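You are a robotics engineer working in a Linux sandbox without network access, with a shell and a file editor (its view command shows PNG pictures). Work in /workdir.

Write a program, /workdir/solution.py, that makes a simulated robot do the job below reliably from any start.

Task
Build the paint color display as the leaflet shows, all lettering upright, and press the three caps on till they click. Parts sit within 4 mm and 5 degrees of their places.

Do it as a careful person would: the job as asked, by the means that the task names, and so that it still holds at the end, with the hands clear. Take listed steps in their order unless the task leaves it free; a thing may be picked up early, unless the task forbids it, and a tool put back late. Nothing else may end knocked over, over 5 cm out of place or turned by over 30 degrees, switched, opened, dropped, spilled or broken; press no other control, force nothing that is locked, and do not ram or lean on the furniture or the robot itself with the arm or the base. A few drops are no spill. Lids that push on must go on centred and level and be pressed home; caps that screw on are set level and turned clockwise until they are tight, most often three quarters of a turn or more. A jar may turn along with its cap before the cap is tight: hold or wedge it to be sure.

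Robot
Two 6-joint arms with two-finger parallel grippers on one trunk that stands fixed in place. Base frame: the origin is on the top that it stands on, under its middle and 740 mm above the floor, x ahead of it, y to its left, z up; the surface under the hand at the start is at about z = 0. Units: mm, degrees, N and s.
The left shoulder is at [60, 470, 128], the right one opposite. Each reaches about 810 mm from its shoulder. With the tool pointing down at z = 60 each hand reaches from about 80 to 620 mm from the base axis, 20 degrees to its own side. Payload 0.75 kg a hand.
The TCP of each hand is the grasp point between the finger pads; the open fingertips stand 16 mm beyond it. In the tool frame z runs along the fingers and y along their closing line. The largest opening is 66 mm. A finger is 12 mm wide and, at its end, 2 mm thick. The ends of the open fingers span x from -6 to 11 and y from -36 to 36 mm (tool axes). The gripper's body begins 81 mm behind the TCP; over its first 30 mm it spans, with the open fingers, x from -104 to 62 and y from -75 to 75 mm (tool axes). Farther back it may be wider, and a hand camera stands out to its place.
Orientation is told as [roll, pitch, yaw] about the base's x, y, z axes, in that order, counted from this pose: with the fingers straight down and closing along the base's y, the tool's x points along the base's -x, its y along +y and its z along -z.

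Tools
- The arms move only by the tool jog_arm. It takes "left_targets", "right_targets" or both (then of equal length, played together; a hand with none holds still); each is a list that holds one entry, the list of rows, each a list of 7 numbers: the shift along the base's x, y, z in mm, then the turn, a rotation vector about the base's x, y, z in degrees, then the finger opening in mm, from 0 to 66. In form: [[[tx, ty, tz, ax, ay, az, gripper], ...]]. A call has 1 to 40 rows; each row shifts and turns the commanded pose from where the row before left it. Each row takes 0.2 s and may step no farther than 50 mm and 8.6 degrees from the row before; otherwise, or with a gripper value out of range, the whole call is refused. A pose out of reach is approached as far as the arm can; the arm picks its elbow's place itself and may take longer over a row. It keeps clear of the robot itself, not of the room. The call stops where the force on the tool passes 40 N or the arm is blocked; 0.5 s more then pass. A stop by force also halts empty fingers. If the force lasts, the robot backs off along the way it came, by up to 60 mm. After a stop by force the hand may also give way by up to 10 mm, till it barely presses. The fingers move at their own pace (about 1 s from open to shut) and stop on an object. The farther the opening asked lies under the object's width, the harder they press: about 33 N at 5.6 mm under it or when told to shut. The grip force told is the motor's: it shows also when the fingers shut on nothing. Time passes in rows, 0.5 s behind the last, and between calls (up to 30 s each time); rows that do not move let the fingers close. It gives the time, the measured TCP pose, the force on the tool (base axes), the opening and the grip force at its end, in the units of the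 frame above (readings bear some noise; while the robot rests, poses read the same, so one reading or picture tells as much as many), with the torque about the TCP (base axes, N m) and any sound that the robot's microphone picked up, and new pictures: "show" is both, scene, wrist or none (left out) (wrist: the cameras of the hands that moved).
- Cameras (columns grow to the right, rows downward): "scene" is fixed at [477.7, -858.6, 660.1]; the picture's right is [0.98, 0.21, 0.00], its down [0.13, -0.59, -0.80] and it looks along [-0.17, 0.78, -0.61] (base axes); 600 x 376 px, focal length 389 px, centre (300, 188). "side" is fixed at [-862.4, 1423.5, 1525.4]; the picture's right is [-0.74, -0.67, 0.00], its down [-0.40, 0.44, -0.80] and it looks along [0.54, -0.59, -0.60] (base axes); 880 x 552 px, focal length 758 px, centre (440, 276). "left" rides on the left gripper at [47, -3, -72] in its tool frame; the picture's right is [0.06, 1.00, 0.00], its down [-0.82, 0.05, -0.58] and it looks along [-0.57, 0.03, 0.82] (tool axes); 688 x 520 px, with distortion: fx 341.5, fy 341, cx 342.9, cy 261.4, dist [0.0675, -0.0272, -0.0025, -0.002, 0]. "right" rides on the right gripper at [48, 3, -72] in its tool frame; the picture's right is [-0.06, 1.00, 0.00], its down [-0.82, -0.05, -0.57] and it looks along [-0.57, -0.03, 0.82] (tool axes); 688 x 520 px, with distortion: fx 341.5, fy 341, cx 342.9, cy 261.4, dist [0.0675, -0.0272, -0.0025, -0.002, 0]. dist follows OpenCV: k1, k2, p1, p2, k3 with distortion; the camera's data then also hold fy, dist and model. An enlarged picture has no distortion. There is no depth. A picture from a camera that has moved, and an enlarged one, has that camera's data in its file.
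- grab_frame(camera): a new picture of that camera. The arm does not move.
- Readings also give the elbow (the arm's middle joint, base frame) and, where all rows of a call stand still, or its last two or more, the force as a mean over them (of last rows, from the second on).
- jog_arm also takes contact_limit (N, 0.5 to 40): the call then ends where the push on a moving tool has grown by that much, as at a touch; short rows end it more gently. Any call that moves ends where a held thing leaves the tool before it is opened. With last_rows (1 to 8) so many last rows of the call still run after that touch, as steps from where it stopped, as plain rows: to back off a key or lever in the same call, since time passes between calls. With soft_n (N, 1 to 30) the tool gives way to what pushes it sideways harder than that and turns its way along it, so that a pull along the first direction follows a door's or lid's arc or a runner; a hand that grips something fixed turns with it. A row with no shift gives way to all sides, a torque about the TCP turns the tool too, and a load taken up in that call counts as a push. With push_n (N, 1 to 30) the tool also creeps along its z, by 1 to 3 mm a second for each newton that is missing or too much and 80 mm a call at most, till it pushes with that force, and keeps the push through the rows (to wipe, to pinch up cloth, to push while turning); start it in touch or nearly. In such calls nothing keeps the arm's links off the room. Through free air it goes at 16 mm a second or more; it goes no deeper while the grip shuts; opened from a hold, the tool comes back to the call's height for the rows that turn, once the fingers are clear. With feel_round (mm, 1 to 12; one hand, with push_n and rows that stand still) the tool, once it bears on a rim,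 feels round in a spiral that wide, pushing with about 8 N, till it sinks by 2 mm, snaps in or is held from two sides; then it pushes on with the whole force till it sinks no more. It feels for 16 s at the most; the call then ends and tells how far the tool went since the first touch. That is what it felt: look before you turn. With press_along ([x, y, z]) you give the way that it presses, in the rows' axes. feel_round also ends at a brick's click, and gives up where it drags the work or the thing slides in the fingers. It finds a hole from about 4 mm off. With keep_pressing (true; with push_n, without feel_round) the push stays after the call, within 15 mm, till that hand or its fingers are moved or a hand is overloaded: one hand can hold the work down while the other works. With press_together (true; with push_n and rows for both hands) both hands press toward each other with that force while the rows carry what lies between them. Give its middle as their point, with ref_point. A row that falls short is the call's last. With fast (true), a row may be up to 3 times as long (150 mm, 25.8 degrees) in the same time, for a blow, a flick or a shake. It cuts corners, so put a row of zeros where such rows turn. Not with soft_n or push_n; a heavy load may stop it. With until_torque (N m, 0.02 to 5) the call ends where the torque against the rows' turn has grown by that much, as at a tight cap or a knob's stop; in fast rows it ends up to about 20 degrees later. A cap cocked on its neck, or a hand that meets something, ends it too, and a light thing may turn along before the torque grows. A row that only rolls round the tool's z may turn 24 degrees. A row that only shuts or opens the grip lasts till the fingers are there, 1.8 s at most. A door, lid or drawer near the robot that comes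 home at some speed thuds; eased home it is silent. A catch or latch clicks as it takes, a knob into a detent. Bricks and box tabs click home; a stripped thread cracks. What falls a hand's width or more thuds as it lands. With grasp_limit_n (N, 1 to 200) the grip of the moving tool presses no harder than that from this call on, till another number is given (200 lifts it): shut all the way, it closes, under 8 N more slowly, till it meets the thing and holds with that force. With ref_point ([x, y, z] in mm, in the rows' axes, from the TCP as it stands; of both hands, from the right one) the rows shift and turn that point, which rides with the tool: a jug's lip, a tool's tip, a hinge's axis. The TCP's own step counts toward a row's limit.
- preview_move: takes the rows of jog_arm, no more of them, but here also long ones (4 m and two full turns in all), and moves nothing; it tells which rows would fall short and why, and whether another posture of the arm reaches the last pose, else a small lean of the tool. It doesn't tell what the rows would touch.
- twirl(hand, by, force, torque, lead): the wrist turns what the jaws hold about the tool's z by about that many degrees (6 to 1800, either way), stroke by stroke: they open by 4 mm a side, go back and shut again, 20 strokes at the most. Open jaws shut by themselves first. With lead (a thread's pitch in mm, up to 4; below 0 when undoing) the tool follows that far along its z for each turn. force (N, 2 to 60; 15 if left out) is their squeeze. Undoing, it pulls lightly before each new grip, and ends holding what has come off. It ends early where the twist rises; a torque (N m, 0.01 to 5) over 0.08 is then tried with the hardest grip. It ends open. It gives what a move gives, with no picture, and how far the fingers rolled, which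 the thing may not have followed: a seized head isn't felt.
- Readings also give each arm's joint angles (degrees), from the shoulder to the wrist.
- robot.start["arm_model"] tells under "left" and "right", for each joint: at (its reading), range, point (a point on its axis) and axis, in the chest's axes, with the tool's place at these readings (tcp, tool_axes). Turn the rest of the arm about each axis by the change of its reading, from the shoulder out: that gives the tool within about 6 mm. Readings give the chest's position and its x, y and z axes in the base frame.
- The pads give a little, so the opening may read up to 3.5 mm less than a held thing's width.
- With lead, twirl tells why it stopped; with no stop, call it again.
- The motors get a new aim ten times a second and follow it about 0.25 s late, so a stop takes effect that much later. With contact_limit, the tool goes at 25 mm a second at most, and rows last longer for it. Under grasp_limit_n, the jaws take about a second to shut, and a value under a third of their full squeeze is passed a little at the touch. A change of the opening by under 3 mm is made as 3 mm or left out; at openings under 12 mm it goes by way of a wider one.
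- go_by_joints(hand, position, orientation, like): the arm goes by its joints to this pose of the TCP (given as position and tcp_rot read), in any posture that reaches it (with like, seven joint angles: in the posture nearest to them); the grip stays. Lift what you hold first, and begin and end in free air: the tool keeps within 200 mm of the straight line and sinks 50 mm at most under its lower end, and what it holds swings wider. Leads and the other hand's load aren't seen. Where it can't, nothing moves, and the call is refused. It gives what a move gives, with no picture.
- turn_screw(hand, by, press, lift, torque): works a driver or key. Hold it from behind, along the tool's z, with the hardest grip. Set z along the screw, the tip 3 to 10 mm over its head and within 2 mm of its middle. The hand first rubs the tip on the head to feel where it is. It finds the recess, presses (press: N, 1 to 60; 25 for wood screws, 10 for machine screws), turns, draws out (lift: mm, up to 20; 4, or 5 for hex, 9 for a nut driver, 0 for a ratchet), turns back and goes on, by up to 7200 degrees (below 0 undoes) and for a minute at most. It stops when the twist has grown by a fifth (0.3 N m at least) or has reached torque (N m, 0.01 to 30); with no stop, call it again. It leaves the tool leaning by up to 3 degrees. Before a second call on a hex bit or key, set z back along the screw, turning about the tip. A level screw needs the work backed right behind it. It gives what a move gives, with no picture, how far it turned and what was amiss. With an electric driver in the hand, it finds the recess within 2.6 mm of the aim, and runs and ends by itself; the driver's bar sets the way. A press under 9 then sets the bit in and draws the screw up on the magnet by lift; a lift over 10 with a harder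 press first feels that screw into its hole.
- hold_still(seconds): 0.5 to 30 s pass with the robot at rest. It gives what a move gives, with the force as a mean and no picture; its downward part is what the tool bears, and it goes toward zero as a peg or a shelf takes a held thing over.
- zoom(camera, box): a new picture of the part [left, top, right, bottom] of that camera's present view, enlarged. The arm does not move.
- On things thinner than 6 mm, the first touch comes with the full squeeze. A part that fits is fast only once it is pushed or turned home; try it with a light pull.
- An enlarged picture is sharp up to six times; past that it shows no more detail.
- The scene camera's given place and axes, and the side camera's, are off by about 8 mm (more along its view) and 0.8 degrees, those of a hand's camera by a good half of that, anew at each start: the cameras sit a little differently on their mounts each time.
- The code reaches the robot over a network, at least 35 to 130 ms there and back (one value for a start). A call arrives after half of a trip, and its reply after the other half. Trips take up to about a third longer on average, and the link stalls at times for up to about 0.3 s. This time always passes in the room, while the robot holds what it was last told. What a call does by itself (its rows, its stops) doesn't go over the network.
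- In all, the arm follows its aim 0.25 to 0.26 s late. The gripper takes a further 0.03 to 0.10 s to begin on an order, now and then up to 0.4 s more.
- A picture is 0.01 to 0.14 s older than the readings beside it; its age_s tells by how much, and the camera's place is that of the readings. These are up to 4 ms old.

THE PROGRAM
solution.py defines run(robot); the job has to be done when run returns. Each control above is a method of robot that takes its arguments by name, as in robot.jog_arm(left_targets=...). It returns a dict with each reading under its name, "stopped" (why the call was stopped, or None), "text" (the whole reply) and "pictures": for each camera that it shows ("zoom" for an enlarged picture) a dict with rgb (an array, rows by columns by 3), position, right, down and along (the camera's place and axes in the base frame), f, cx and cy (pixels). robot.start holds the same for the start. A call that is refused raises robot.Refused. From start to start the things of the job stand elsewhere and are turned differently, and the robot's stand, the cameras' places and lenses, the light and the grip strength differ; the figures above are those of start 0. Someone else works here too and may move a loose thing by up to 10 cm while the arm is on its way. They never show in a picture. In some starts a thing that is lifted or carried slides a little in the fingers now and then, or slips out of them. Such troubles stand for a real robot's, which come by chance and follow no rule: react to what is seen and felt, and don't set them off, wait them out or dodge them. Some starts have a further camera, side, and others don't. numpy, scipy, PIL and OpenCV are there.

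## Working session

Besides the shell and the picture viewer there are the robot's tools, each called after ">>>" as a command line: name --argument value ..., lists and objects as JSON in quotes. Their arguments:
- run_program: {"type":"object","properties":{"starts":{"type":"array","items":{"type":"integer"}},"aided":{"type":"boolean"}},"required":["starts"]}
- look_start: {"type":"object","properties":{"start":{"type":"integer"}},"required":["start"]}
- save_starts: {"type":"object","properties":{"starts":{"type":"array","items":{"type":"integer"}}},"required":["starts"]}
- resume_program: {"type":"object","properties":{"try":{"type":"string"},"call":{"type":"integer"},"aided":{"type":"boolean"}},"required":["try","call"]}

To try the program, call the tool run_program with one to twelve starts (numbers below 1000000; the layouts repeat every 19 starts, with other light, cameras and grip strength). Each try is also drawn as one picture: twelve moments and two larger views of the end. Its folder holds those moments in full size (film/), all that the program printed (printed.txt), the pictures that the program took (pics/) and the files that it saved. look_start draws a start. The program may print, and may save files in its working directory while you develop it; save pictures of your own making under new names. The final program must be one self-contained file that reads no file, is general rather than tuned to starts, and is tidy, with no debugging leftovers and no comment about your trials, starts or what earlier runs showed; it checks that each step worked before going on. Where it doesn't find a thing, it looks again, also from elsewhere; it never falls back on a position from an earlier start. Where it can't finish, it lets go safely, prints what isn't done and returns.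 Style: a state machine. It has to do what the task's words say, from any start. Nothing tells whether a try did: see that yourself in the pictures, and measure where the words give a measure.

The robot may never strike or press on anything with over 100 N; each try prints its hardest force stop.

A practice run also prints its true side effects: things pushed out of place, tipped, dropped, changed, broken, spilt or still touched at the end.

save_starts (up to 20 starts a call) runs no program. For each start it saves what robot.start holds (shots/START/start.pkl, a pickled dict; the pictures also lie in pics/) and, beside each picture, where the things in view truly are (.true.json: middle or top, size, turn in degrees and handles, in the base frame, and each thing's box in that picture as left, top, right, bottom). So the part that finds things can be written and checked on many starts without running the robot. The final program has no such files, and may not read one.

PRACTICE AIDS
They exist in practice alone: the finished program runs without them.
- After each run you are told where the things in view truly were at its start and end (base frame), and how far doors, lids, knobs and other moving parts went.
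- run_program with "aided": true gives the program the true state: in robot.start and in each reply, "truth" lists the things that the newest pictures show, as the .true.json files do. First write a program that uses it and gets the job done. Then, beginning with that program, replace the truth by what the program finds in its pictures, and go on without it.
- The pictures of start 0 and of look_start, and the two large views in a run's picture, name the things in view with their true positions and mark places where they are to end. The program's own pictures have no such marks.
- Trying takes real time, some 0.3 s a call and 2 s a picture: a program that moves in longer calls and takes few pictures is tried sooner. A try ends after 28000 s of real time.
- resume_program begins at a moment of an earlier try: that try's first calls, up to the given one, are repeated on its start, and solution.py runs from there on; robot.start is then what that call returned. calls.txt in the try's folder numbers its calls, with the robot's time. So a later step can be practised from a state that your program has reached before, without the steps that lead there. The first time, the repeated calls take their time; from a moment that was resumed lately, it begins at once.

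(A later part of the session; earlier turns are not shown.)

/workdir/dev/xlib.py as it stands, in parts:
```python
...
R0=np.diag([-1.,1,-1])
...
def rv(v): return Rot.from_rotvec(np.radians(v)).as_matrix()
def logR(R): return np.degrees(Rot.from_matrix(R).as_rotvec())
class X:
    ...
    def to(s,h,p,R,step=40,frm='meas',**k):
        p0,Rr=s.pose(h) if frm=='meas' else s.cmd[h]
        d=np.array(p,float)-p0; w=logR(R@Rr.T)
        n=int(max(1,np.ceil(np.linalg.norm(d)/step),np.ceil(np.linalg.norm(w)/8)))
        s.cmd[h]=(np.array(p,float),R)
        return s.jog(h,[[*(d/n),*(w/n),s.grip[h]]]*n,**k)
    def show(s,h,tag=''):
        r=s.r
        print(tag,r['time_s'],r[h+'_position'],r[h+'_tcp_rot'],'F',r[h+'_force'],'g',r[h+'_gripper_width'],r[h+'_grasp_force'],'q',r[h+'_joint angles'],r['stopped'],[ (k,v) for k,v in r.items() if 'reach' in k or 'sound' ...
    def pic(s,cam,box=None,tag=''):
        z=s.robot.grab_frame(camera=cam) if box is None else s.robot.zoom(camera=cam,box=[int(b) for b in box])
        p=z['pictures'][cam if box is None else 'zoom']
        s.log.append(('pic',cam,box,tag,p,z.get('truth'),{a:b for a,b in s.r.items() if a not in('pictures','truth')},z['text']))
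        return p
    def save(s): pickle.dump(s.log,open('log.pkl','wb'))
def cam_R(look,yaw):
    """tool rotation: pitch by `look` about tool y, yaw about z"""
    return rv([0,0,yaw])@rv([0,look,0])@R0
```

>>> run_program --starts '[0]' --aided true

```text
start 0: the program ran to its end; ended at 45 s after 59 calls; force stops 0; side effects: none; picture: runs/004_start0/film.png
truly, at the start (base frame, mm): display plinth middle [399.0, -45.0, 17.0], turned -80.0 degrees; title sign middle [535.0, -391.0, 16.0], turned 105.0 degrees; top rail middle [233.0, -18.0, 6.0], turned 78.0 degrees; grooved post middle [471.0, -296.0, 93.0], turned -97.0 degrees; grooved post middle [464.0, -361.0, 93.0], turned -97.0 degrees; grooved post middle [456.0, -427.0, 93.0], turned -97.0 degrees; red sample slat middle [84.0, 204.0, 16.0], turned -2.0 degrees; orange sample slat middle [182.0, 173.0, 16.0], turned -126.0 degrees; yellow sample slat middle [414.0, 137.0, 16.0], turned -165.0 degrees; white sample slat middle [254.0, 347.0, 16.0], turned 79.0 degrees; black sample slat middle [459.0, 426.0, 16.0], turned -176.0 degrees; blue sample slat middle [376.0, 216.0, 22.0], turned -90.0 degrees; green sample slat middle [163.0, 343.0, 16.0], turned 54.0 degrees; pink sample slat middle [534.0, 303.0, 16.0], turned -18.0 degrees; china post cap middle [111.0, 0.0, 12.0], turned 74.0 degrees; china post cap middle [316.0, -253.0, 12.0], turned -147.0 degrees
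truly, at the end (base frame, mm): display plinth middle [399.0, -45.0, 17.0], turned -80.0 degrees; title sign middle [535.0, -391.0, 16.0], turned 105.0 degrees; top rail middle [233.0, -18.0, 6.0], turned 78.0 degrees; grooved post middle [471.0, -296.0, 93.0], turned -97.0 degrees; grooved post middle [464.0, -361.0, 93.0], turned -97.0 degrees; grooved post middle [456.0, -427.0, 93.0], turned -97.0 degrees; red sample slat middle [84.0, 204.0, 16.0], turned -2.0 degrees; orange sample slat middle [182.0, 173.0, 16.0], turned -126.0 degrees; yellow sample slat middle [414.0, 137.0, 16.0], turned -165.0 degrees; white sample slat middle [254.0, 347.0, 16.0], turned 79.0 degrees; black sample slat middle [459.0, 426.0, 16.0], turned -176.0 degrees; blue sample slat middle [376.0, 216.0, 22.0], turned -90.0 degrees; green sample slat middle [163.0, 343.0, 16.0], turned 54.0 degrees; pink sample slat middle [534.0, 303.0, 16.0], turned -18.0 degrees; china post cap middle [111.0, 0.0, 12.0], turned 74.0 degrees; china post cap middle [316.0, -253.0, 12.0], turned -147.0 degrees
, 0.0, 99.9, 53.9] None []
z+2 24.1 [348.6, -71.7, 201.0] [-1.6, 1.1, 0.1] F [-0.9, -1.7, -1.7] g 66.0 0.0 q [54.1, 30.1, 0.0, 51.7, 0.0, 100.2, 53.9] None []
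z+2 24.8 [348.8, -71.5, 204.5] [-1.4, 1.0, 0.1] F [-1.7, -2.0, -1.5] g 66.0 0.1 q [54.1, 30.1, 0.0, 51.0, 0.0, 100.7, 53.9] None []
z+2 25.6 [348.2, -72.1, 207.1] [-1.4, 1.0, 0.1] F [-1.3, -1.8, -1.9] g 66.0 0.0 q [54.1, 30.1, 0.0, 50.5, 0.0, 101.2, 54.0] None []
z+2 26.4 [348.6, -71.8, 209.9] [-1.3, 0.9, 0.1] F [-2.4, -1.7, -1.8] g 66.0 0.0 q [54.1, 30.1, 0.0, 50.0, 0.0, 101.6, 54.0] None []
z+2 27.1 [348.6, -71.7, 213.3] [-1.1, 0.8, 0.1] F [-1.8, -2.3, -2.6] g 66.0 0.0 q [54.1, 30.1, 0.0, 49.3, 0.0, 102.0, 54.0] None []
z+2 27.9 [348.5, -71.9, 215.6] [-1.1, 0.7, 0.1] F [-1.7, -2.3, -2.6] g 66.0 0.0 q [54.1, 30.1, 0.0, 48.9, 0.0, 102.3, 54.0] None []
rz+1 28.7 [348.5, -71.9, 215.8] [-1.0, 0.7, 0.8] F [-1.9, -2.2, -2.4] g 66.0 0.2 q [54.1, 30.1, 0.0, 48.9, 0.0, 102.4, 53.2] None []
rz+1 29.4 [348.5, -71.8, 216.1] [-1.0, 0.7, 1.6] F [0.2, 0.2, -0.8] g 66.0 0.0 q [54.1, 30.0, 0.0, 48.9, 0.0, 102.4, 52.5] None []
rz+1 30.2 [348.5, -71.7, 216.1] [-1.0, 0.8, 2.9] F [0.7, 0.4, -0.1] g 66.0 0.1 q [54.1, 30.0, 0.0, 48.9, 0.0, 102.4, 51.2] None []
rz+1 30.9 [348.4, -71.5, 215.3] [-1.0, 0.8, 3.6] F [3.4, 4.2, 2.9] g 66.0 0.2 q [54.1, 30.0, 0.0, 49.0, 0.0, 102.2, 50.4] None []
rx+1 31.7 [348.1, -70.7, 215.3] [-0.6, 0.9, 4.0] F [2.6, 3.0, 1.9] g 66.0 0.0 q [54.1, 30.0, 0.0, 49.0, 0.3, 102.0, 50.1] None []
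rx+1 32.5 [347.9, -70.0, 210.2] [0.1, 1.1, 3.9] F [5.1, 5.8, 1.6] g 66.0 0.0 q [53.9, 29.4, 0.0, 51.1, 1.0, 100.1, 50.1] None []
rx+1 33.2 [348.8, -70.2, 210.3] [1.2, 1.2, 3.8] F [4.5, 6.2, 2.4] g 66.0 0.0 q [53.5, 28.8, 0.0, 52.1, 1.7, 99.1, 49.9] None []
rx+1 34.0 [347.8, -69.5, 210.3] [2.2, 0.8, 3.8] F [4.4, 6.7, 3.1] g 66.0 0.0 q [53.4, 27.7, 0.0, 53.8, 2.1, 97.3, 49.9] None []
 36.0 [332.8, -339.6, 244.8] [1.8, -0.2, 0.2] F [3.3, 1.7, 1.7] g 66.0 0.0 q [24.5, -11.4, 0.0, 99.3, 1.6, 91.1, 24.3] None []
 37.7 [325.7, -344.7, 132.3] [-0.5, -34.6, 0.2] F [2.2, 2.3, 0.4] g 66.0 0.0 q [39.8, -25.0, 0.0, 140.4, -33.4, 42.1, 60.4] None []
 40.9 [317.8, -251.6, 68.0] [0.1, -0.2, 0.1] F [-0.2, 0.1, 1.9] g 66.0 0.0 q [40.3, 4.0, 0.0, 117.2, -0.1, 58.6, 40.2] None []
 42.9 [379.4, -46.5, 119.8] [-0.3, 0.6, 9.5] F [-3.5, -5.6, -1.8] g 66.0 0.0 q [52.9, 38.3, 0.0, 53.0, 0.2, 89.4, 43.4] None []
 44.4 [233.0, -39.8, 116.9] [-2.0, 0.2, -9.6] F [1.8, 6.3, 0.4] g 66.0 0.1 q [68.2, 24.2, 0.0, 77.5, -0.2, 80.3, 77.8] None []
```

```bash
cd /workdir/runs/004_start0; head -36 printed.txt | sed 's/g 66.0 0.. //; s/ None \[\]//'; cat > /workdir/dev/mont.py <<'E'
import sys
from PIL import Image
# mont.py out cols rot files...
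out,cols,rot=sys.argv[1],int(sys.argv[2]),int(sys.argv[3])
ims=[Image.open(f).convert('RGB').rotate(rot) for f in sys.argv[4:]]
w=max(i.width for i in ims);h=max(i.height for i in ims)
rows=(len(ims)+cols-1)//cols
W=Image.new('RGB',(w*cols,h*rows))
for k,i in enumerate(ims): W.paste(i,((k%cols)*w,(k//cols)*h))
if W.width>1500: W=W.resize((1500,W.height*1500//W.width),Image.LANCZOS)
W.save(out)
E
ls pics/*.png; f=($(ls pics/*.png | tail -10)); python3 /workdir/dev/mont.py /tmp/a.png 2 180 ${f[@]:0:6};  python3 /workdir/dev/mont.py /tmp/b.png 2 180 ${f[@]:6:4}
```

```text
start 0.0 [347.4, -67.9, 221.2] [-0.7, 0.4, 0.0] F [-0.4, 0.1, -0.4] q [54.4, 30.6, 0.0, 46.8, 0.0, 103.3, 54.4]
y-20 0.8 [348.3, -84.7, 211.8] [-1.7, 1.2, 0.0] F [3.8, 5.8, 1.7] q [53.2, 27.6, 0.0, 53.8, 0.0, 100.7, 53.2]
zero 1.6 [348.1, -85.2, 211.4] [-1.7, 1.2, 0.0] F [4.5, 6.0, 1.5] q [53.2, 27.5, 0.0, 54.0, 0.0, 100.6, 53.1]
zero5 3.1 [348.1, -85.5, 211.4] [-1.7, 1.2, 0.0] F [3.2, 5.6, 2.1] q [53.2, 27.4, 0.0, 54.1, 0.0, 100.6, 53.1]
y+2 3.9 [348.2, -85.5, 211.7] [-1.7, 1.2, 0.0] F [-1.8, -1.6, -2.2] q [53.2, 27.4, 0.0, 54.1, 0.0, 100.6, 53.1]
y+2 4.7 [348.9, -84.2, 214.8] [-1.2, 0.9, 0.0] F [-2.2, -2.5, -2.1] q [53.2, 27.4, 0.0, 53.5, 0.0, 100.6, 53.1]
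y+2 5.4 [348.9, -83.2, 219.0] [-0.8, 0.6, 0.1] F [-2.5, -3.6, -2.7] q [53.2, 27.4, 0.0, 52.6, 0.0, 101.0, 53.1]
y+2 6.2 [348.2, -81.7, 222.4] [-0.5, 0.3, 0.1] F [-2.6, -4.6, -3.1] q [53.4, 27.4, 0.0, 51.9, 0.0, 101.3, 53.3]
y+2 6.9 [347.7, -80.2, 225.3] [-0.2, 0.1, 0.1] F [-3.8, -5.1, -3.6] q [53.6, 27.4, 0.0, 51.4, 0.0, 101.4, 53.4]
y+2 7.7 [348.0, -78.5, 225.4] [-0.2, 0.1, 0.1] F [-3.3, -5.5, -3.1] q [53.6, 27.9, 0.0, 50.6, 0.0, 101.8, 53.5]
y+2 8.5 [347.3, -76.3, 225.9] [-0.2, 0.1, 0.1] F [-3.4, -5.4, -3.2] q [53.9, 28.2, 0.0, 49.9, 0.0, 102.0, 53.8]
y+2 9.2 [347.1, -73.7, 226.5] [-0.2, 0.1, 0.0] F [-5.0, -5.8, -3.4] q [54.1, 28.9, 0.0, 48.8, 0.0, 102.5, 54.0]
x+2 10.0 [347.7, -72.7, 226.0] [-0.2, 0.1, 0.0] F [-3.8, -5.4, -3.2] q [54.1, 29.3, 0.0, 48.2, 0.0, 102.8, 54.0]
x+2 10.8 [349.6, -72.2, 225.5] [-0.2, 0.1, -0.1] F [-4.7, -5.0, -3.4] q [53.9, 29.7, 0.0, 47.5, 0.0, 103.0, 54.0]
x+2 11.5 [351.7, -72.6, 226.3] [-0.2, 0.1, -0.1] F [-4.0, -4.3, -3.1] q [53.7, 30.0, 0.0, 46.9, 0.0, 103.3, 53.8]
x+2 12.3 [352.7, -72.2, 225.9] [-0.2, 0.1, -0.1] F [-4.1, -5.3, -3.5] q [53.7, 30.2, 0.0, 46.6, 0.0, 103.4, 53.7]
x+2 13.1 [355.0, -72.3, 226.1] [-0.1, 0.1, 0.0] F [-4.4, -5.6, -3.0] q [53.4, 30.6, 0.0, 45.9, 0.0, 103.7, 53.4]
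x+2 14.0 [357.1, -72.4, 225.9] [-0.1, 0.1, 0.0] F [-3.7, -5.9, -3.6] q [53.2, 30.9, 0.0, 45.4, 0.0, 103.9, 53.2]
x-2 14.8 [357.6, -72.7, 225.9] [-0.1, 0.1, 0.0] F [1.1, 0.8, 2.3] q [53.2, 31.0, 0.0, 45.4, 0.0, 103.9, 53.1]
x-2 15.6 [357.0, -73.2, 223.7] [-0.4, 0.3, 0.0] F [2.2, 3.1, 2.2] q [53.2, 31.0, 0.0, 45.8, 0.0, 103.7, 53.1]
x-2 16.3 [355.3, -72.7, 219.0] [-0.8, 0.6, 0.1] F [2.7, 4.2, 2.5] q [53.4, 30.9, 0.0, 46.7, 0.0, 103.4, 53.2]
x-2 17.1 [353.4, -72.0, 217.6] [-1.0, 0.7, 0.1] F [4.1, 4.1, 2.2] q [53.6, 30.9, 0.0, 47.1, 0.0, 103.3, 53.5]
x-2 17.9 [351.8, -72.2, 215.2] [-1.3, 0.9, 0.1] F [4.3, 5.5, 2.4] q [53.7, 30.9, 0.0, 47.6, 0.0, 103.1, 53.6]
x-2 18.6 [349.5, -71.1, 211.8] [-1.6, 1.1, 0.0] F [4.6, 6.4, 2.9] q [54.0, 30.9, 0.0, 48.3, 0.0, 102.8, 53.9]
z-2 19.4 [349.6, -70.8, 209.5] [-1.6, 1.1, 0.0] F [4.6, 6.0, 2.1] q [54.0, 30.8, 0.0, 48.8, 0.0, 102.3, 53.9]
z-2 20.1 [349.7, -70.7, 206.5] [-1.7, 1.2, 0.0] F [5.6, 6.1, 3.1] q [54.0, 30.8, 0.0, 49.4, 0.0, 101.8, 53.9]
z-2 20.9 [349.6, -70.6, 205.0] [-1.7, 1.2, 0.0] F [4.0, 7.1, 3.8] q [54.0, 30.8, 0.0, 49.8, 0.0, 101.5, 53.9]
z-2 21.7 [349.4, -71.1, 202.6] [-1.8, 1.3, 0.0] F [4.3, 6.8, 2.8] q [54.0, 30.6, 0.0, 50.6, 0.0, 101.0, 53.9]
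z-2 22.5 [348.6, -72.0, 200.5] [-1.7, 1.2, 0.0] F [4.4, 6.2, 2.5] q [54.1, 30.1, 0.0, 51.7, 0.0, 100.3, 53.9]
z-2 23.3 [348.6, -71.7, 198.7] [-1.7, 1.2, 0.0] F [4.0, 6.1, 3.1] q [54.1, 30.1, 0.0, 52.1, 0.0, 99.9, 53.9]
z+2 24.1 [348.6, -71.7, 201.0] [-1.6, 1.1, 0.1] F [-0.9, -1.7, -1.7] q [54.1, 30.1, 0.0, 51.7, 0.0, 100.2, 53.9]
z+2 24.8 [348.8, -71.5, 204.5] [-1.4, 1.0, 0.1] F [-1.7, -2.0, -1.5] q [54.1, 30.1, 0.0, 51.0, 0.0, 100.7, 53.9]
z+2 25.6 [348.2, -72.1, 207.1] [-1.4, 1.0, 0.1] F [-1.3, -1.8, -1.9] q [54.1, 30.1, 0.0, 50.5, 0.0, 101.2, 54.0]
z+2 26.4 [348.6, -71.8, 209.9] [-1.3, 0.9, 0.1] F [-2.4, -1.7, -1.8] q [54.1, 30.1, 0.0, 50.0, 0.0, 101.6, 54.0]
z+2 27.1 [348.6, -71.7, 213.3] [-1.1, 0.8, 0.1] F [-1.8, -2.3, -2.6] q [54.1, 30.1, 0.0, 49.3, 0.0, 102.0, 54.0]
z+2 27.9 [348.5, -71.9, 215.6] [-1.1, 0.7, 0.1] F [-1.7, -2.3, -2.6] q [54.1, 30.1, 0.0, 48.9, 0.0, 102.3, 54.0]
pics/000_left.png
pics/000_right.png
pics/000_scene.png
pics/000_side.png
pics/051_right.png
pics/052_zoom.png
pics/055_right.png
pics/056_zoom.png
pics/059_right.png
pics/060_zoom.png
pics/063_right.png
pics/064_zoom.png
pics/066_right.png
pics/067_zoom.png
```

View /tmp/a.png

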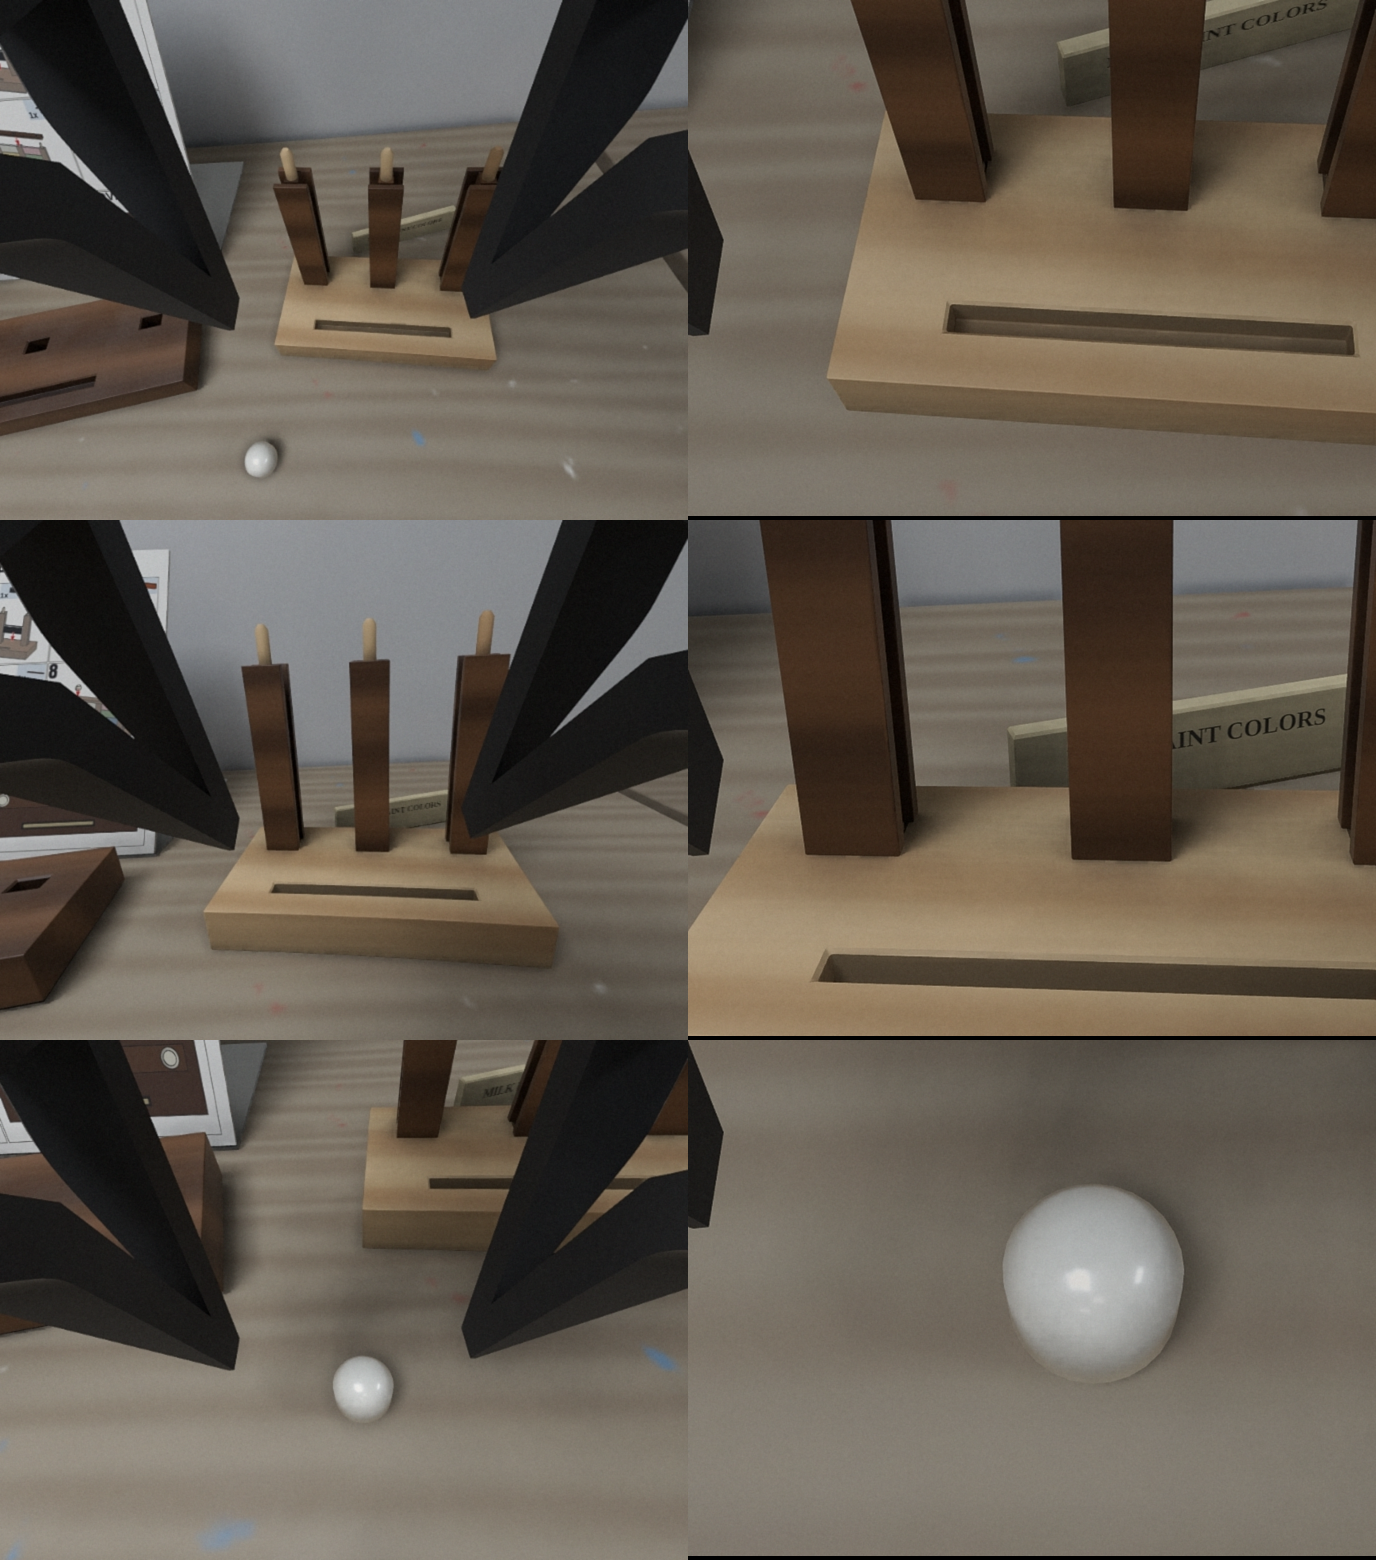

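View /tmp/b.png

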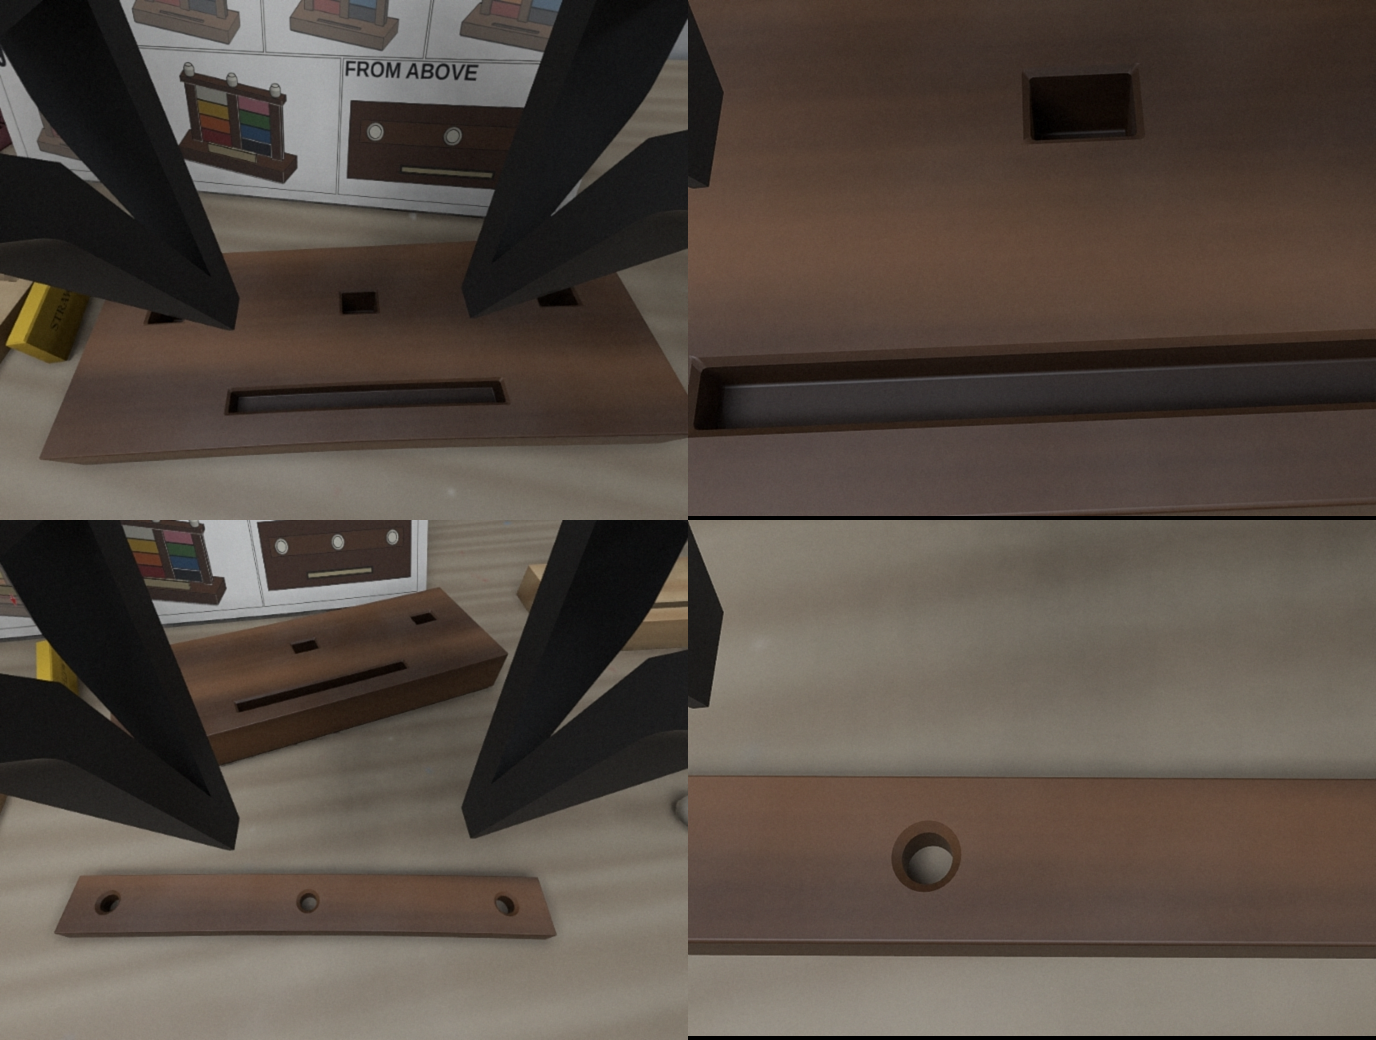

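```bash
cd /workdir; cat > dev/kin.py <<'E'
import numpy as np, cv2
def rot(v):
    return cv2.Rodrigues(np.asarray(v,float))[0]
def unrot(R):
    from scipy.spatial.transform import Rotation
    return Rotation.from_matrix(R).as_rotvec()
def rx(a): c,s=np.cos(a),np.sin(a); return np.array([[1,0,0],[0,c,-s],[0,s,c]])
def ry(a): c,s=np.cos(a),np.sin(a); return np.array([[c,0,s],[0,1,0],[-s,0,c]])
def rz(a): c,s=np.cos(a),np.sin(a); return np.array([[c,-s,0],[s,c,0],[0,0,1]])
def pose(R=None,p=(0,0,0)):
    T=np.eye(4)
    if R is not None: T[:3,:3]=R
    T[:3,3]=p; return T
def inv(T):
    return pose(T[:3,:3].T,-T[:3,:3].T@T[:3,3])
DOWN=np.diag([-1.,1,-1])
def read_pose(r,h):
    a,b,c=np.radians(r[h+'_tcp_rot'])
    return pose(rz(c)@ry(b)@rx(a)@DOWN,r[h+'_position'])
SH={'left':np.array([60,470,128.1]),'right':np.array([60,-470,128.1])}
UP=np.hypot(300,60); BEND=np.arctan2(60,300); FORE=300.; HAND=199.7
# own joint convention: q=[yaw,shoulder,elbow,forearm roll,wrist pitch,tool roll]
def frames(h,q):
    R1=rz(q[0]); R2=R1@ry(q[1]); e=SH[h]+R2@[60,0,300]
    R3=R2@ry(q[2]); w=e+R3@[0,0,FORE]
    R4=R3@rz(q[3]); R5=R4@ry(q[4]); R6=R5@rz(q[5])
    axes=np.array([R1[:,2],R1[:,1],R2[:,1],R3[:,2],R4[:,1],R5[:,2]])
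    pts=np.array([SH[h],SH[h],e,w,w,w])
    return pose(R6,w+HAND*R6[:,2]),axes,pts
def fk(h,q): return frames(h,q)[0]
def ik(h,T,near=None):
    w=T[:3,3]-HAND*T[:3,2]-SH[h]
    r=np.hypot(w[0],w[1]); d=np.linalg.norm(w)
    c=(d*d-UP*UP-FORE*FORE)/(2*UP*FORE)
    if abs(c)>1: return None
    e=np.arccos(c)
    q0=np.arctan2(w[1],w[0]); q1=np.arctan2(r,w[2])-np.arctan2(FORE*np.sin(e),UP+FORE*c)-BEND; q2=e+BEND
    M=(rz(q0)@ry(q1+q2)).T@T[:3,:3]
    q4=np.arccos(np.clip(M[2,2],-1,1)); q3=np.arctan2(M[1,2],M[0,2]); q5=np.arctan2(M[2,1],-M[2,0])
    return np.array([q0,q1,q2,q3,q4,q5])
E
python3 - <<'E'
import sys; sys.path.insert(0,'/workdir/dev')
from kin import *
import pickle
np.set_printoptions(precision=2,suppress=True,linewidth=200)
log=pickle.load(open('/workdir/runs/004_start0/log.pkl','rb'))
d=pickle.load(open('/workdir/shots/0/start.pkl','rb'))
for h in('left','right'):
    print(np.degrees(ik(h,read_pose(d,h))),d['arm_model'][h]['at'])
cmd=read_pose(d,'right')
for e in log:
    if e[0]=='jog':
        for row in e[2]:
            cmd=pose(rot(np.radians(row[3:6]))@cmd[:3,:3],cmd[:3,3]+row[:3])
        r=e[4]; q=ik('right',read_pose(r,'right')); qc=ik('right',cmd)
        print(np.degrees(q),np.degrees(qc-q), np.array(r['right_joint angles'])[[0,1,3,4,5,6]]-np.degrees(q)*[1,1,1,1,1,1])
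E
```

```text
[-41.08   9.47  79.05   0.06  92.33 -40.97] [41.06, 9.52, 0.0, 78.99, 0.0, 92.33, 40.96]
[ 54.48  30.55  46.95  -0.08 103.3   54.46] [54.45, 30.63, 0.0, 46.84, -0.01, 103.33, 54.35]
[ 53.22  27.53  53.85  -0.06 100.7   53.19] [-0.13 -1.64  0.85 -0.04 -0.48 -0.12] [-0.02  0.07 -0.05  0.06  0.    0.01]
[ 53.2   27.37  54.19  -0.06 100.52  53.17] [-0.11 -1.48  0.51 -0.04 -0.31 -0.1 ] [-0.    0.13 -0.19  0.06  0.08 -0.07]
[ 53.18  27.3   54.3   -0.06 100.48  53.15] [-0.09 -1.42  0.4  -0.04 -0.26 -0.08] [ 0.02  0.1  -0.2   0.06  0.12 -0.05]
[ 53.17  27.33  54.19  -0.06 100.55  53.14] [ 0.06 -1.01 -0.2  -0.04 -0.07  0.07] [ 0.03  0.07 -0.09  0.06  0.05 -0.04]
[ 53.17  27.31  53.62   0.   100.57  53.16] [ 0.2  -0.55 -0.34 -0.1   0.19  0.19] [ 0.03  0.09 -0.12 -0.    0.03 -0.06]
[ 53.24  27.25  52.9    0.   100.85  53.14] [ 0.27 -0.04 -0.36 -0.1   0.2   0.36] [-0.04  0.15 -0.3  -0.    0.15 -0.04]
[ 53.44  27.23  52.27  -0.06 101.08  53.33] [ 0.22  0.43 -0.47 -0.04  0.26  0.31] [-0.04  0.17 -0.37  0.06  0.22 -0.03]
[ 53.59  27.29  51.61  -0.04 101.33  53.48] [ 0.21  0.83 -0.57 -0.05  0.32  0.3 ] [ 0.01  0.11 -0.21  0.04  0.07 -0.08]
[ 53.68  27.74  50.85  -0.04 101.64  53.57] [ 0.26  0.85 -0.59 -0.05  0.32  0.35] [-0.08  0.16 -0.25  0.04  0.16 -0.07]
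[ 53.9   28.16  50.04  -0.04 102.02  53.79] [ 0.18  0.9  -0.58 -0.05  0.26  0.26] [ 0.    0.04 -0.14  0.04 -0.02  0.01]
[ 54.09  28.79  48.88  -0.04 102.55  54.09] [ 0.11  0.76 -0.24 -0.05  0.06  0.1 ] [ 0.01  0.11 -0.08  0.04 -0.05 -0.09]
[ 54.11  29.11  48.45  -0.04 102.67  54.1 ] [-0.08  0.8  -0.4  -0.05  0.18 -0.1 ] [-0.01  0.19 -0.25  0.04  0.13 -0.1 ]
[ 53.96  29.54  47.82  -0.04 102.86  54.05] [-0.13  0.73 -0.39 -0.06  0.24 -0.24] [-0.06  0.16 -0.32  0.04  0.14 -0.05]
[ 53.74  29.88  47.09  -0.04 103.25  53.83] [-0.09  0.76 -0.29 -0.06  0.11 -0.2 ] [-0.04  0.12 -0.19  0.04  0.05 -0.03]
[ 53.67  30.13  46.73  -0.04 103.35  53.76] [-0.21  0.88 -0.57 -0.06  0.27 -0.32] [ 0.03  0.07 -0.13  0.04  0.05 -0.06]
[ 53.42  30.47  46.13   0.02 103.54  53.43] [-0.15  0.93 -0.62 -0.12  0.35 -0.18] [-0.02  0.13 -0.23 -0.02  0.16 -0.03]
[ 53.22  30.83  45.55   0.02 103.76  53.23] [-0.13  0.96 -0.72 -0.12  0.42 -0.16] [-0.02  0.07 -0.15 -0.02  0.14 -0.03]
[ 53.16  30.85  45.52   0.02 103.77  53.16] [ 0.12  0.55 -0.01 -0.12  0.12  0.09] [ 0.04  0.15 -0.12 -0.02  0.13 -0.06]
[ 53.19  30.84  45.97   0.   103.69  53.18] [ 0.28  0.18  0.19 -0.1  -0.07  0.25] [ 0.01  0.16 -0.17 -0.    0.01 -0.08]
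[ 53.38  30.86  46.86   0.   103.28  53.27] [ 0.27 -0.22 -0.06 -0.1   0.08  0.35] [ 0.02  0.04 -0.16 -0.    0.12 -0.07]
[ 53.62  30.82  47.2   -0.03 103.2   53.5 ] [ 0.22 -0.56  0.23 -0.06 -0.1   0.31] [-0.02  0.08 -0.1   0.03  0.1  -0.  ]
[ 53.76  30.71  47.86  -0.05 103.01  53.64] [ 0.26 -0.81  0.19 -0.04 -0.16  0.36] [-0.06  0.19 -0.26  0.05  0.09 -0.04]
[ 54.05  30.75  48.47  -0.05 102.72  54.02] [ 0.16 -1.2   0.18 -0.04 -0.12  0.16] [-0.05  0.15 -0.17  0.05  0.08 -0.12]
[ 54.06  30.71  48.98  -0.05 102.25  54.04] [ 0.15 -1.28  0.26 -0.04 -0.12  0.15] [-0.06  0.09 -0.18  0.05  0.05 -0.14]
[ 54.05  30.74  49.52  -0.03 101.83  54.03] [ 0.16 -1.43  0.31 -0.06 -0.16  0.16] [-0.05  0.06 -0.12  0.03 -0.03 -0.13]
[ 54.07  30.67  49.92  -0.03 101.49  54.04] [ 0.14 -1.47  0.47 -0.06 -0.28  0.15] [-0.07  0.13 -0.12  0.03  0.01 -0.14]
[ 54.04  30.54  50.6   -0.01 101.07  54.02] [ 0.17 -1.45  0.36 -0.08 -0.33  0.17] [-0.04  0.06 -0.    0.01 -0.07 -0.12]
[ 54.06  29.97  51.97  -0.03 100.14  54.04] [ 0.14 -0.97 -0.46 -0.06  0.15  0.15] [ 0.04  0.13 -0.27  0.03  0.16 -0.14]
[54.08 29.97 52.32 -0.03 99.79 54.06] [ 0.12 -1.06 -0.27 -0.06  0.05  0.13] [ 0.02  0.13 -0.22  0.03  0.11 -0.16]
[ 54.09  29.92  51.96  -0.05 100.07  53.97] [ 0.11 -0.92 -0.44 -0.03  0.23  0.22] [ 0.01  0.18 -0.26  0.05  0.13 -0.07]
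[ 54.07  29.93  51.26  -0.02 100.53  53.96] [ 0.13 -0.84 -0.3  -0.07  0.21  0.23] [ 0.03  0.17 -0.26  0.02  0.17 -0.06]
[ 54.09  29.81  50.96  -0.01 100.95  53.98] [ 0.12 -0.61 -0.56 -0.07  0.25  0.21] [ 0.01  0.29 -0.46  0.01  0.25  0.02]
[ 54.08  29.94  50.19  -0.04 101.45  53.96] [ 0.13 -0.63 -0.36 -0.05  0.22  0.22] [ 0.02  0.16 -0.19  0.04  0.15  0.04]
[ 54.07  29.92  49.56  -0.   101.88  53.97] [ 0.13 -0.5  -0.32 -0.09  0.26  0.22] [ 0.03  0.18 -0.26  0.    0.12  0.03]
[ 54.1   29.93  49.11  -0.08 102.27  53.98] [ 0.11 -0.38 -0.46 -0.    0.34  0.21] [-0.    0.17 -0.21  0.08  0.03  0.02]
[ 54.08  29.85  49.19  -0.04 102.18  53.27] [ 0.13 -0.31 -0.54 -0.06  0.43 -0.08] [ 0.02  0.25 -0.29  0.04  0.22 -0.07]
[ 54.1   29.89  49.06  -0.05 102.26  52.48] [ 0.12 -0.35 -0.41 -0.06  0.34 -0.29] [ 0.    0.11 -0.16  0.05  0.14  0.02]
[ 54.08  29.98  48.91  -0.   102.38  51.18] [ 0.14 -0.44 -0.26 -0.13  0.22  0.02] [ 0.02  0.02 -0.01  0.    0.02  0.02]
[ 54.11  29.97  49.1   -0.02 102.22  50.5 ] [ 0.12 -0.43 -0.44 -0.12  0.38 -0.31] [-0.01  0.03 -0.1   0.02 -0.02 -0.1 ]
[ 54.07  29.85  49.28   0.31 101.9   50.12] [-0.07 -1.15  0.78  0.14 -0.68 -0.05] [ 0.03  0.15 -0.28 -0.01  0.1  -0.02]
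[ 53.89  29.3   51.2    0.92 100.13  50.15] [-0.14 -1.42  0.23  0.13 -0.26 -0.21] [ 0.01  0.1  -0.1   0.08 -0.03 -0.05]
[53.47 28.63 52.3   1.71 98.92 49.95] [ 0.04 -1.55  0.46 -0.06 -0.4  -0.19] [ 0.03  0.17 -0.2  -0.01  0.18 -0.05]
[53.48 27.63 53.97  2.05 97.23 49.97] [-0.21 -1.32  0.1   0.21 -0.03 -0.39] [-0.08  0.07 -0.17  0.05  0.07 -0.07]
[ 24.52 -11.45  99.47   1.56  91.05  24.36] [ 0.33 -0.87  1.6  -0.85 -0.87  0.25] [-0.02  0.05 -0.17  0.04  0.05 -0.06]
[ 39.75 -25.11 140.48 -33.4   41.99  60.42] [ 0.92  1.06  0.91 -3.04 -1.25  3.9 ] [ 0.05  0.11 -0.08 -0.    0.11 -0.02]
[ 40.73  -5.6  101.92  -0.74  82.21  40.71] [ 0.17  1.53 -0.55 -0.08  0.05  0.4 ] [-0.03  0.1  -0.12  0.04  0.09 -0.01]
[ 40.3    3.96 117.27  -0.06  58.55  40.23] [ 0.16  2.46 -0.11 -0.03 -1.1   0.49] [-0.    0.04 -0.07 -0.04  0.05 -0.03]
[52.9  38.23 53.14  0.19 89.27 43.4 ] [ 0.16  1.58 -2.08 -0.16  1.1  -0.03] [-0.    0.07 -0.14  0.01  0.13  0.  ]
[68.19 24.03 77.74 -0.23 80.23 77.83] [ 0.14 -0.92 -0.35  0.45 -0.14  0.28] [ 0.01  0.17 -0.24  0.03  0.07 -0.03]
```

```bash
cd /workdir; python3 - <<'E'
import sys; sys.path.insert(0,'/workdir/dev')
from kin import *
import pickle
np.set_printoptions(precision=2,suppress=True,linewidth=200)
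for s in (0,3,8,13):
  d=pickle.load(open(f'/workdir/shots/{s}/start.pkl','rb'))
  for h in('left','right'):
    m=d['arm_model'][h]; P=np.array(m['point']); tcp=np.array(m['tcp']); A=np.array(m['tool_axes']).T
    print(np.linalg.norm(P[3]-P[1]),np.linalg.norm(P[5]-P[3]),np.linalg.norm(tcp-P[5]),A.T@(tcp-P[5]), np.degrees(np.arctan2(np.hypot(*(P[3]-P[1])[:2]),(P[3]-P[1])[2]))-m['at'][1], tcp+d['chest position']-d[h+'_position'],d['chest position'])
    T=read_pose(d,h); p=d['pictures'][h]
    C=pose(np.array([p['right'],p['down'],p['along']]).T,p['position'])
    print('   ',(inv(T)@C)[:3].ravel().round(4).tolist())
E
```

```text
305.84363652036313 299.98508296247 199.7210554748798 [  0.04   0.06 199.72] 11.23272464618639 [-0.2  0.2  0. ] [-0.1, 0.1, 128.1]
    [0.0603, -0.8159, -0.5749, 46.743, 0.9981, 0.0501, 0.0337, -2.3344, 0.0013, -0.5759, 0.8174, -71.2428]
305.89498197910996 299.9655646903491 199.71965351462032 [  0.16  -0.02 199.72] 11.23666038737537 [-0.1  0.   0.1] [-0.1, 0.1, 128.1]
    [-0.0595, -0.8163, -0.5745, 46.898, 0.9983, -0.0488, -0.034, 1.8303, -0.0003, -0.5755, 0.8178, -71.202]
305.91951555923987 300.0269654547737 199.7113166548155 [  0.14  -0.06 199.7 ] 11.21505917415514 [-0.1  0.  -0.2] [0.1, -0.1, 127.8]
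    [0.0596, -0.8159, -0.5751, 47.9957, 0.9982, 0.0499, 0.0328, -1.9591, 0.002, -0.576, 0.8175, -71.4865]
305.93066207884425 299.971465309619 199.7121428456467 [  0.11  -0.06 199.7 ] 11.225523370159115 [ 0.1 -0.2 -0.2] [0.1, -0.1, 127.8]
    [-0.061, -0.8159, -0.5748, 47.0859, 0.9981, -0.0494, -0.0358, 3.1405, 0.0009, -0.5759, 0.8176, -71.3031]
305.8894571573202 300.0348813054909 199.7080118573113 [  0.06  -0.02 199.72] 11.213409004536441 [-0.3 -0.2  0.2] [-0.2, -0.1, 128.1]
    [0.0608, -0.8164, -0.5743, 47.0503, 0.9981, 0.0498, 0.035, -2.4747, 0.0001, -0.5753, 0.8178, -71.6605]
305.8102189267062 300.03954739333943 199.8170162924069 [  0.1    0.02 199.81] 11.222184308690782 [-0.3  0.   0.2] [-0.2, -0.1, 128.1]
    [-0.0584, -0.816, -0.5751, 47.2008, 0.9984, -0.0476, -0.0335, 2.8503, -0.0001, -0.576, 0.8174, -71.606]
305.9083195991897 300.0201493233413 199.7121428456467 [  0.09  -0.   199.7 ] 11.218227925396523 [ 0.   0.1 -0.1] [0.1, -0.1, 128.0]
    [0.0605, -0.8169, -0.5735, 47.8081, 0.9981, 0.0497, 0.0346, -2.593, 0.0002, -0.5745, 0.8185, -70.1053]
305.858692863224 300.0388974783103 199.71725013127934 [  0.07   0.   199.71] 11.223681220889166 [0.4 0.  0. ] [0.1, -0.1, 128.0]
    [-0.0579, -0.8171, -0.5736, 47.6165, 0.9983, -0.0478, -0.0329, 3.5353, -0.0006, -0.5745, 0.8185, -71.3281]
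```

```bash
cd /workdir; sed -i 's/^UP=.*/UP=305.9; BEND=np.radians(11.22); FORE=300.; HAND=199.72/; s/R2@\[60,0,300\]/R2@[UP*np.sin(BEND),0,UP*np.cos(BEND)]/' dev/kin.py
cat > solution.py <<'E'
import sys; sys.path.insert(0,'/workdir/dev')
from xlib import *
import kin
LO=np.radians([-170,-100,15,-100,-100,-170]); HI=np.radians([170,65,170,100,120,170])
def run(robot):
    x=X(robot); rng=np.random.default_rng(1)
    tr={t['name']:t for t in robot.start['truth']}
    pc=np.array(tr['display plinth']['centre'])
    HC=kin.pose(np.array([[0,-.816,-.575],[1,0,0],[0,-.575,.817]]),[47,0,-71])
    park={'left':[300,400,280],'right':[280,-400,300]}
    for h,o in(('right','left'),('left','right')):
        x.to(o,x.cmd[o][0]*[1,1,0]+[0,0,290],cam_R(0,0),frm='cmd')
        x.to(o,park[o],cam_R(0,0),frm='cmd')
        n=0
        while n<32:
            R=rv([0,0,rng.uniform(-100,100)])@rv([rng.uniform(-20,20),rng.uniform(-35,25),0])@R0
            if R[2,2]>-.8: continue
            ray=HC[:3,:3]@np.array([rng.uniform(-.15,.15),rng.uniform(-.45,-.15),1]); ray/=np.linalg.norm(ray)
            c=pc+[0,0,17]-R@ray*rng.uniform(230,420)
            p=c-R@HC[:3,3]; T=kin.pose(R,p); q=kin.ik(h,T)
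            if q is None or (q<LO).any() or (q>HI).any() or q[4]<.4 or p[2]<110 or p[0]<170: continue
            hull=np.array([[a,b,z] for a in(-125,75) for b in(-80,80) for z in(-80,-200)]+[[0,-40,16],[0,40,16]])@R.T+p
            if (hull[:,0]>490+.45*hull[:,2]).any(): continue
            if ((hull[:,1]<-200)&(hull[:,2]<215)).any() : continue
            if p[1]<-170 and p[2]<230: continue
            p0,R1=x.cmd[h]
            if np.linalg.norm(logR(R@R1.T))>100: continue
            pv=robot.preview_move(**{h+'_targets':[[[*map(float,p-p0),*map(float,logR(R@R1.T)),66]]]})
            if 'short' in pv['text']: print(pv['text']); continue
            x.to(h,p,R,frm='cmd',step=30); x.show(h); n+=1
            x.log.append(('cmd',h,T))
            x.pic(h)
            if n%8==0: x.pic(h,[170,0,510,260])
    x.save()
    print('.'*3000)
E
```

```text
(no output)
```

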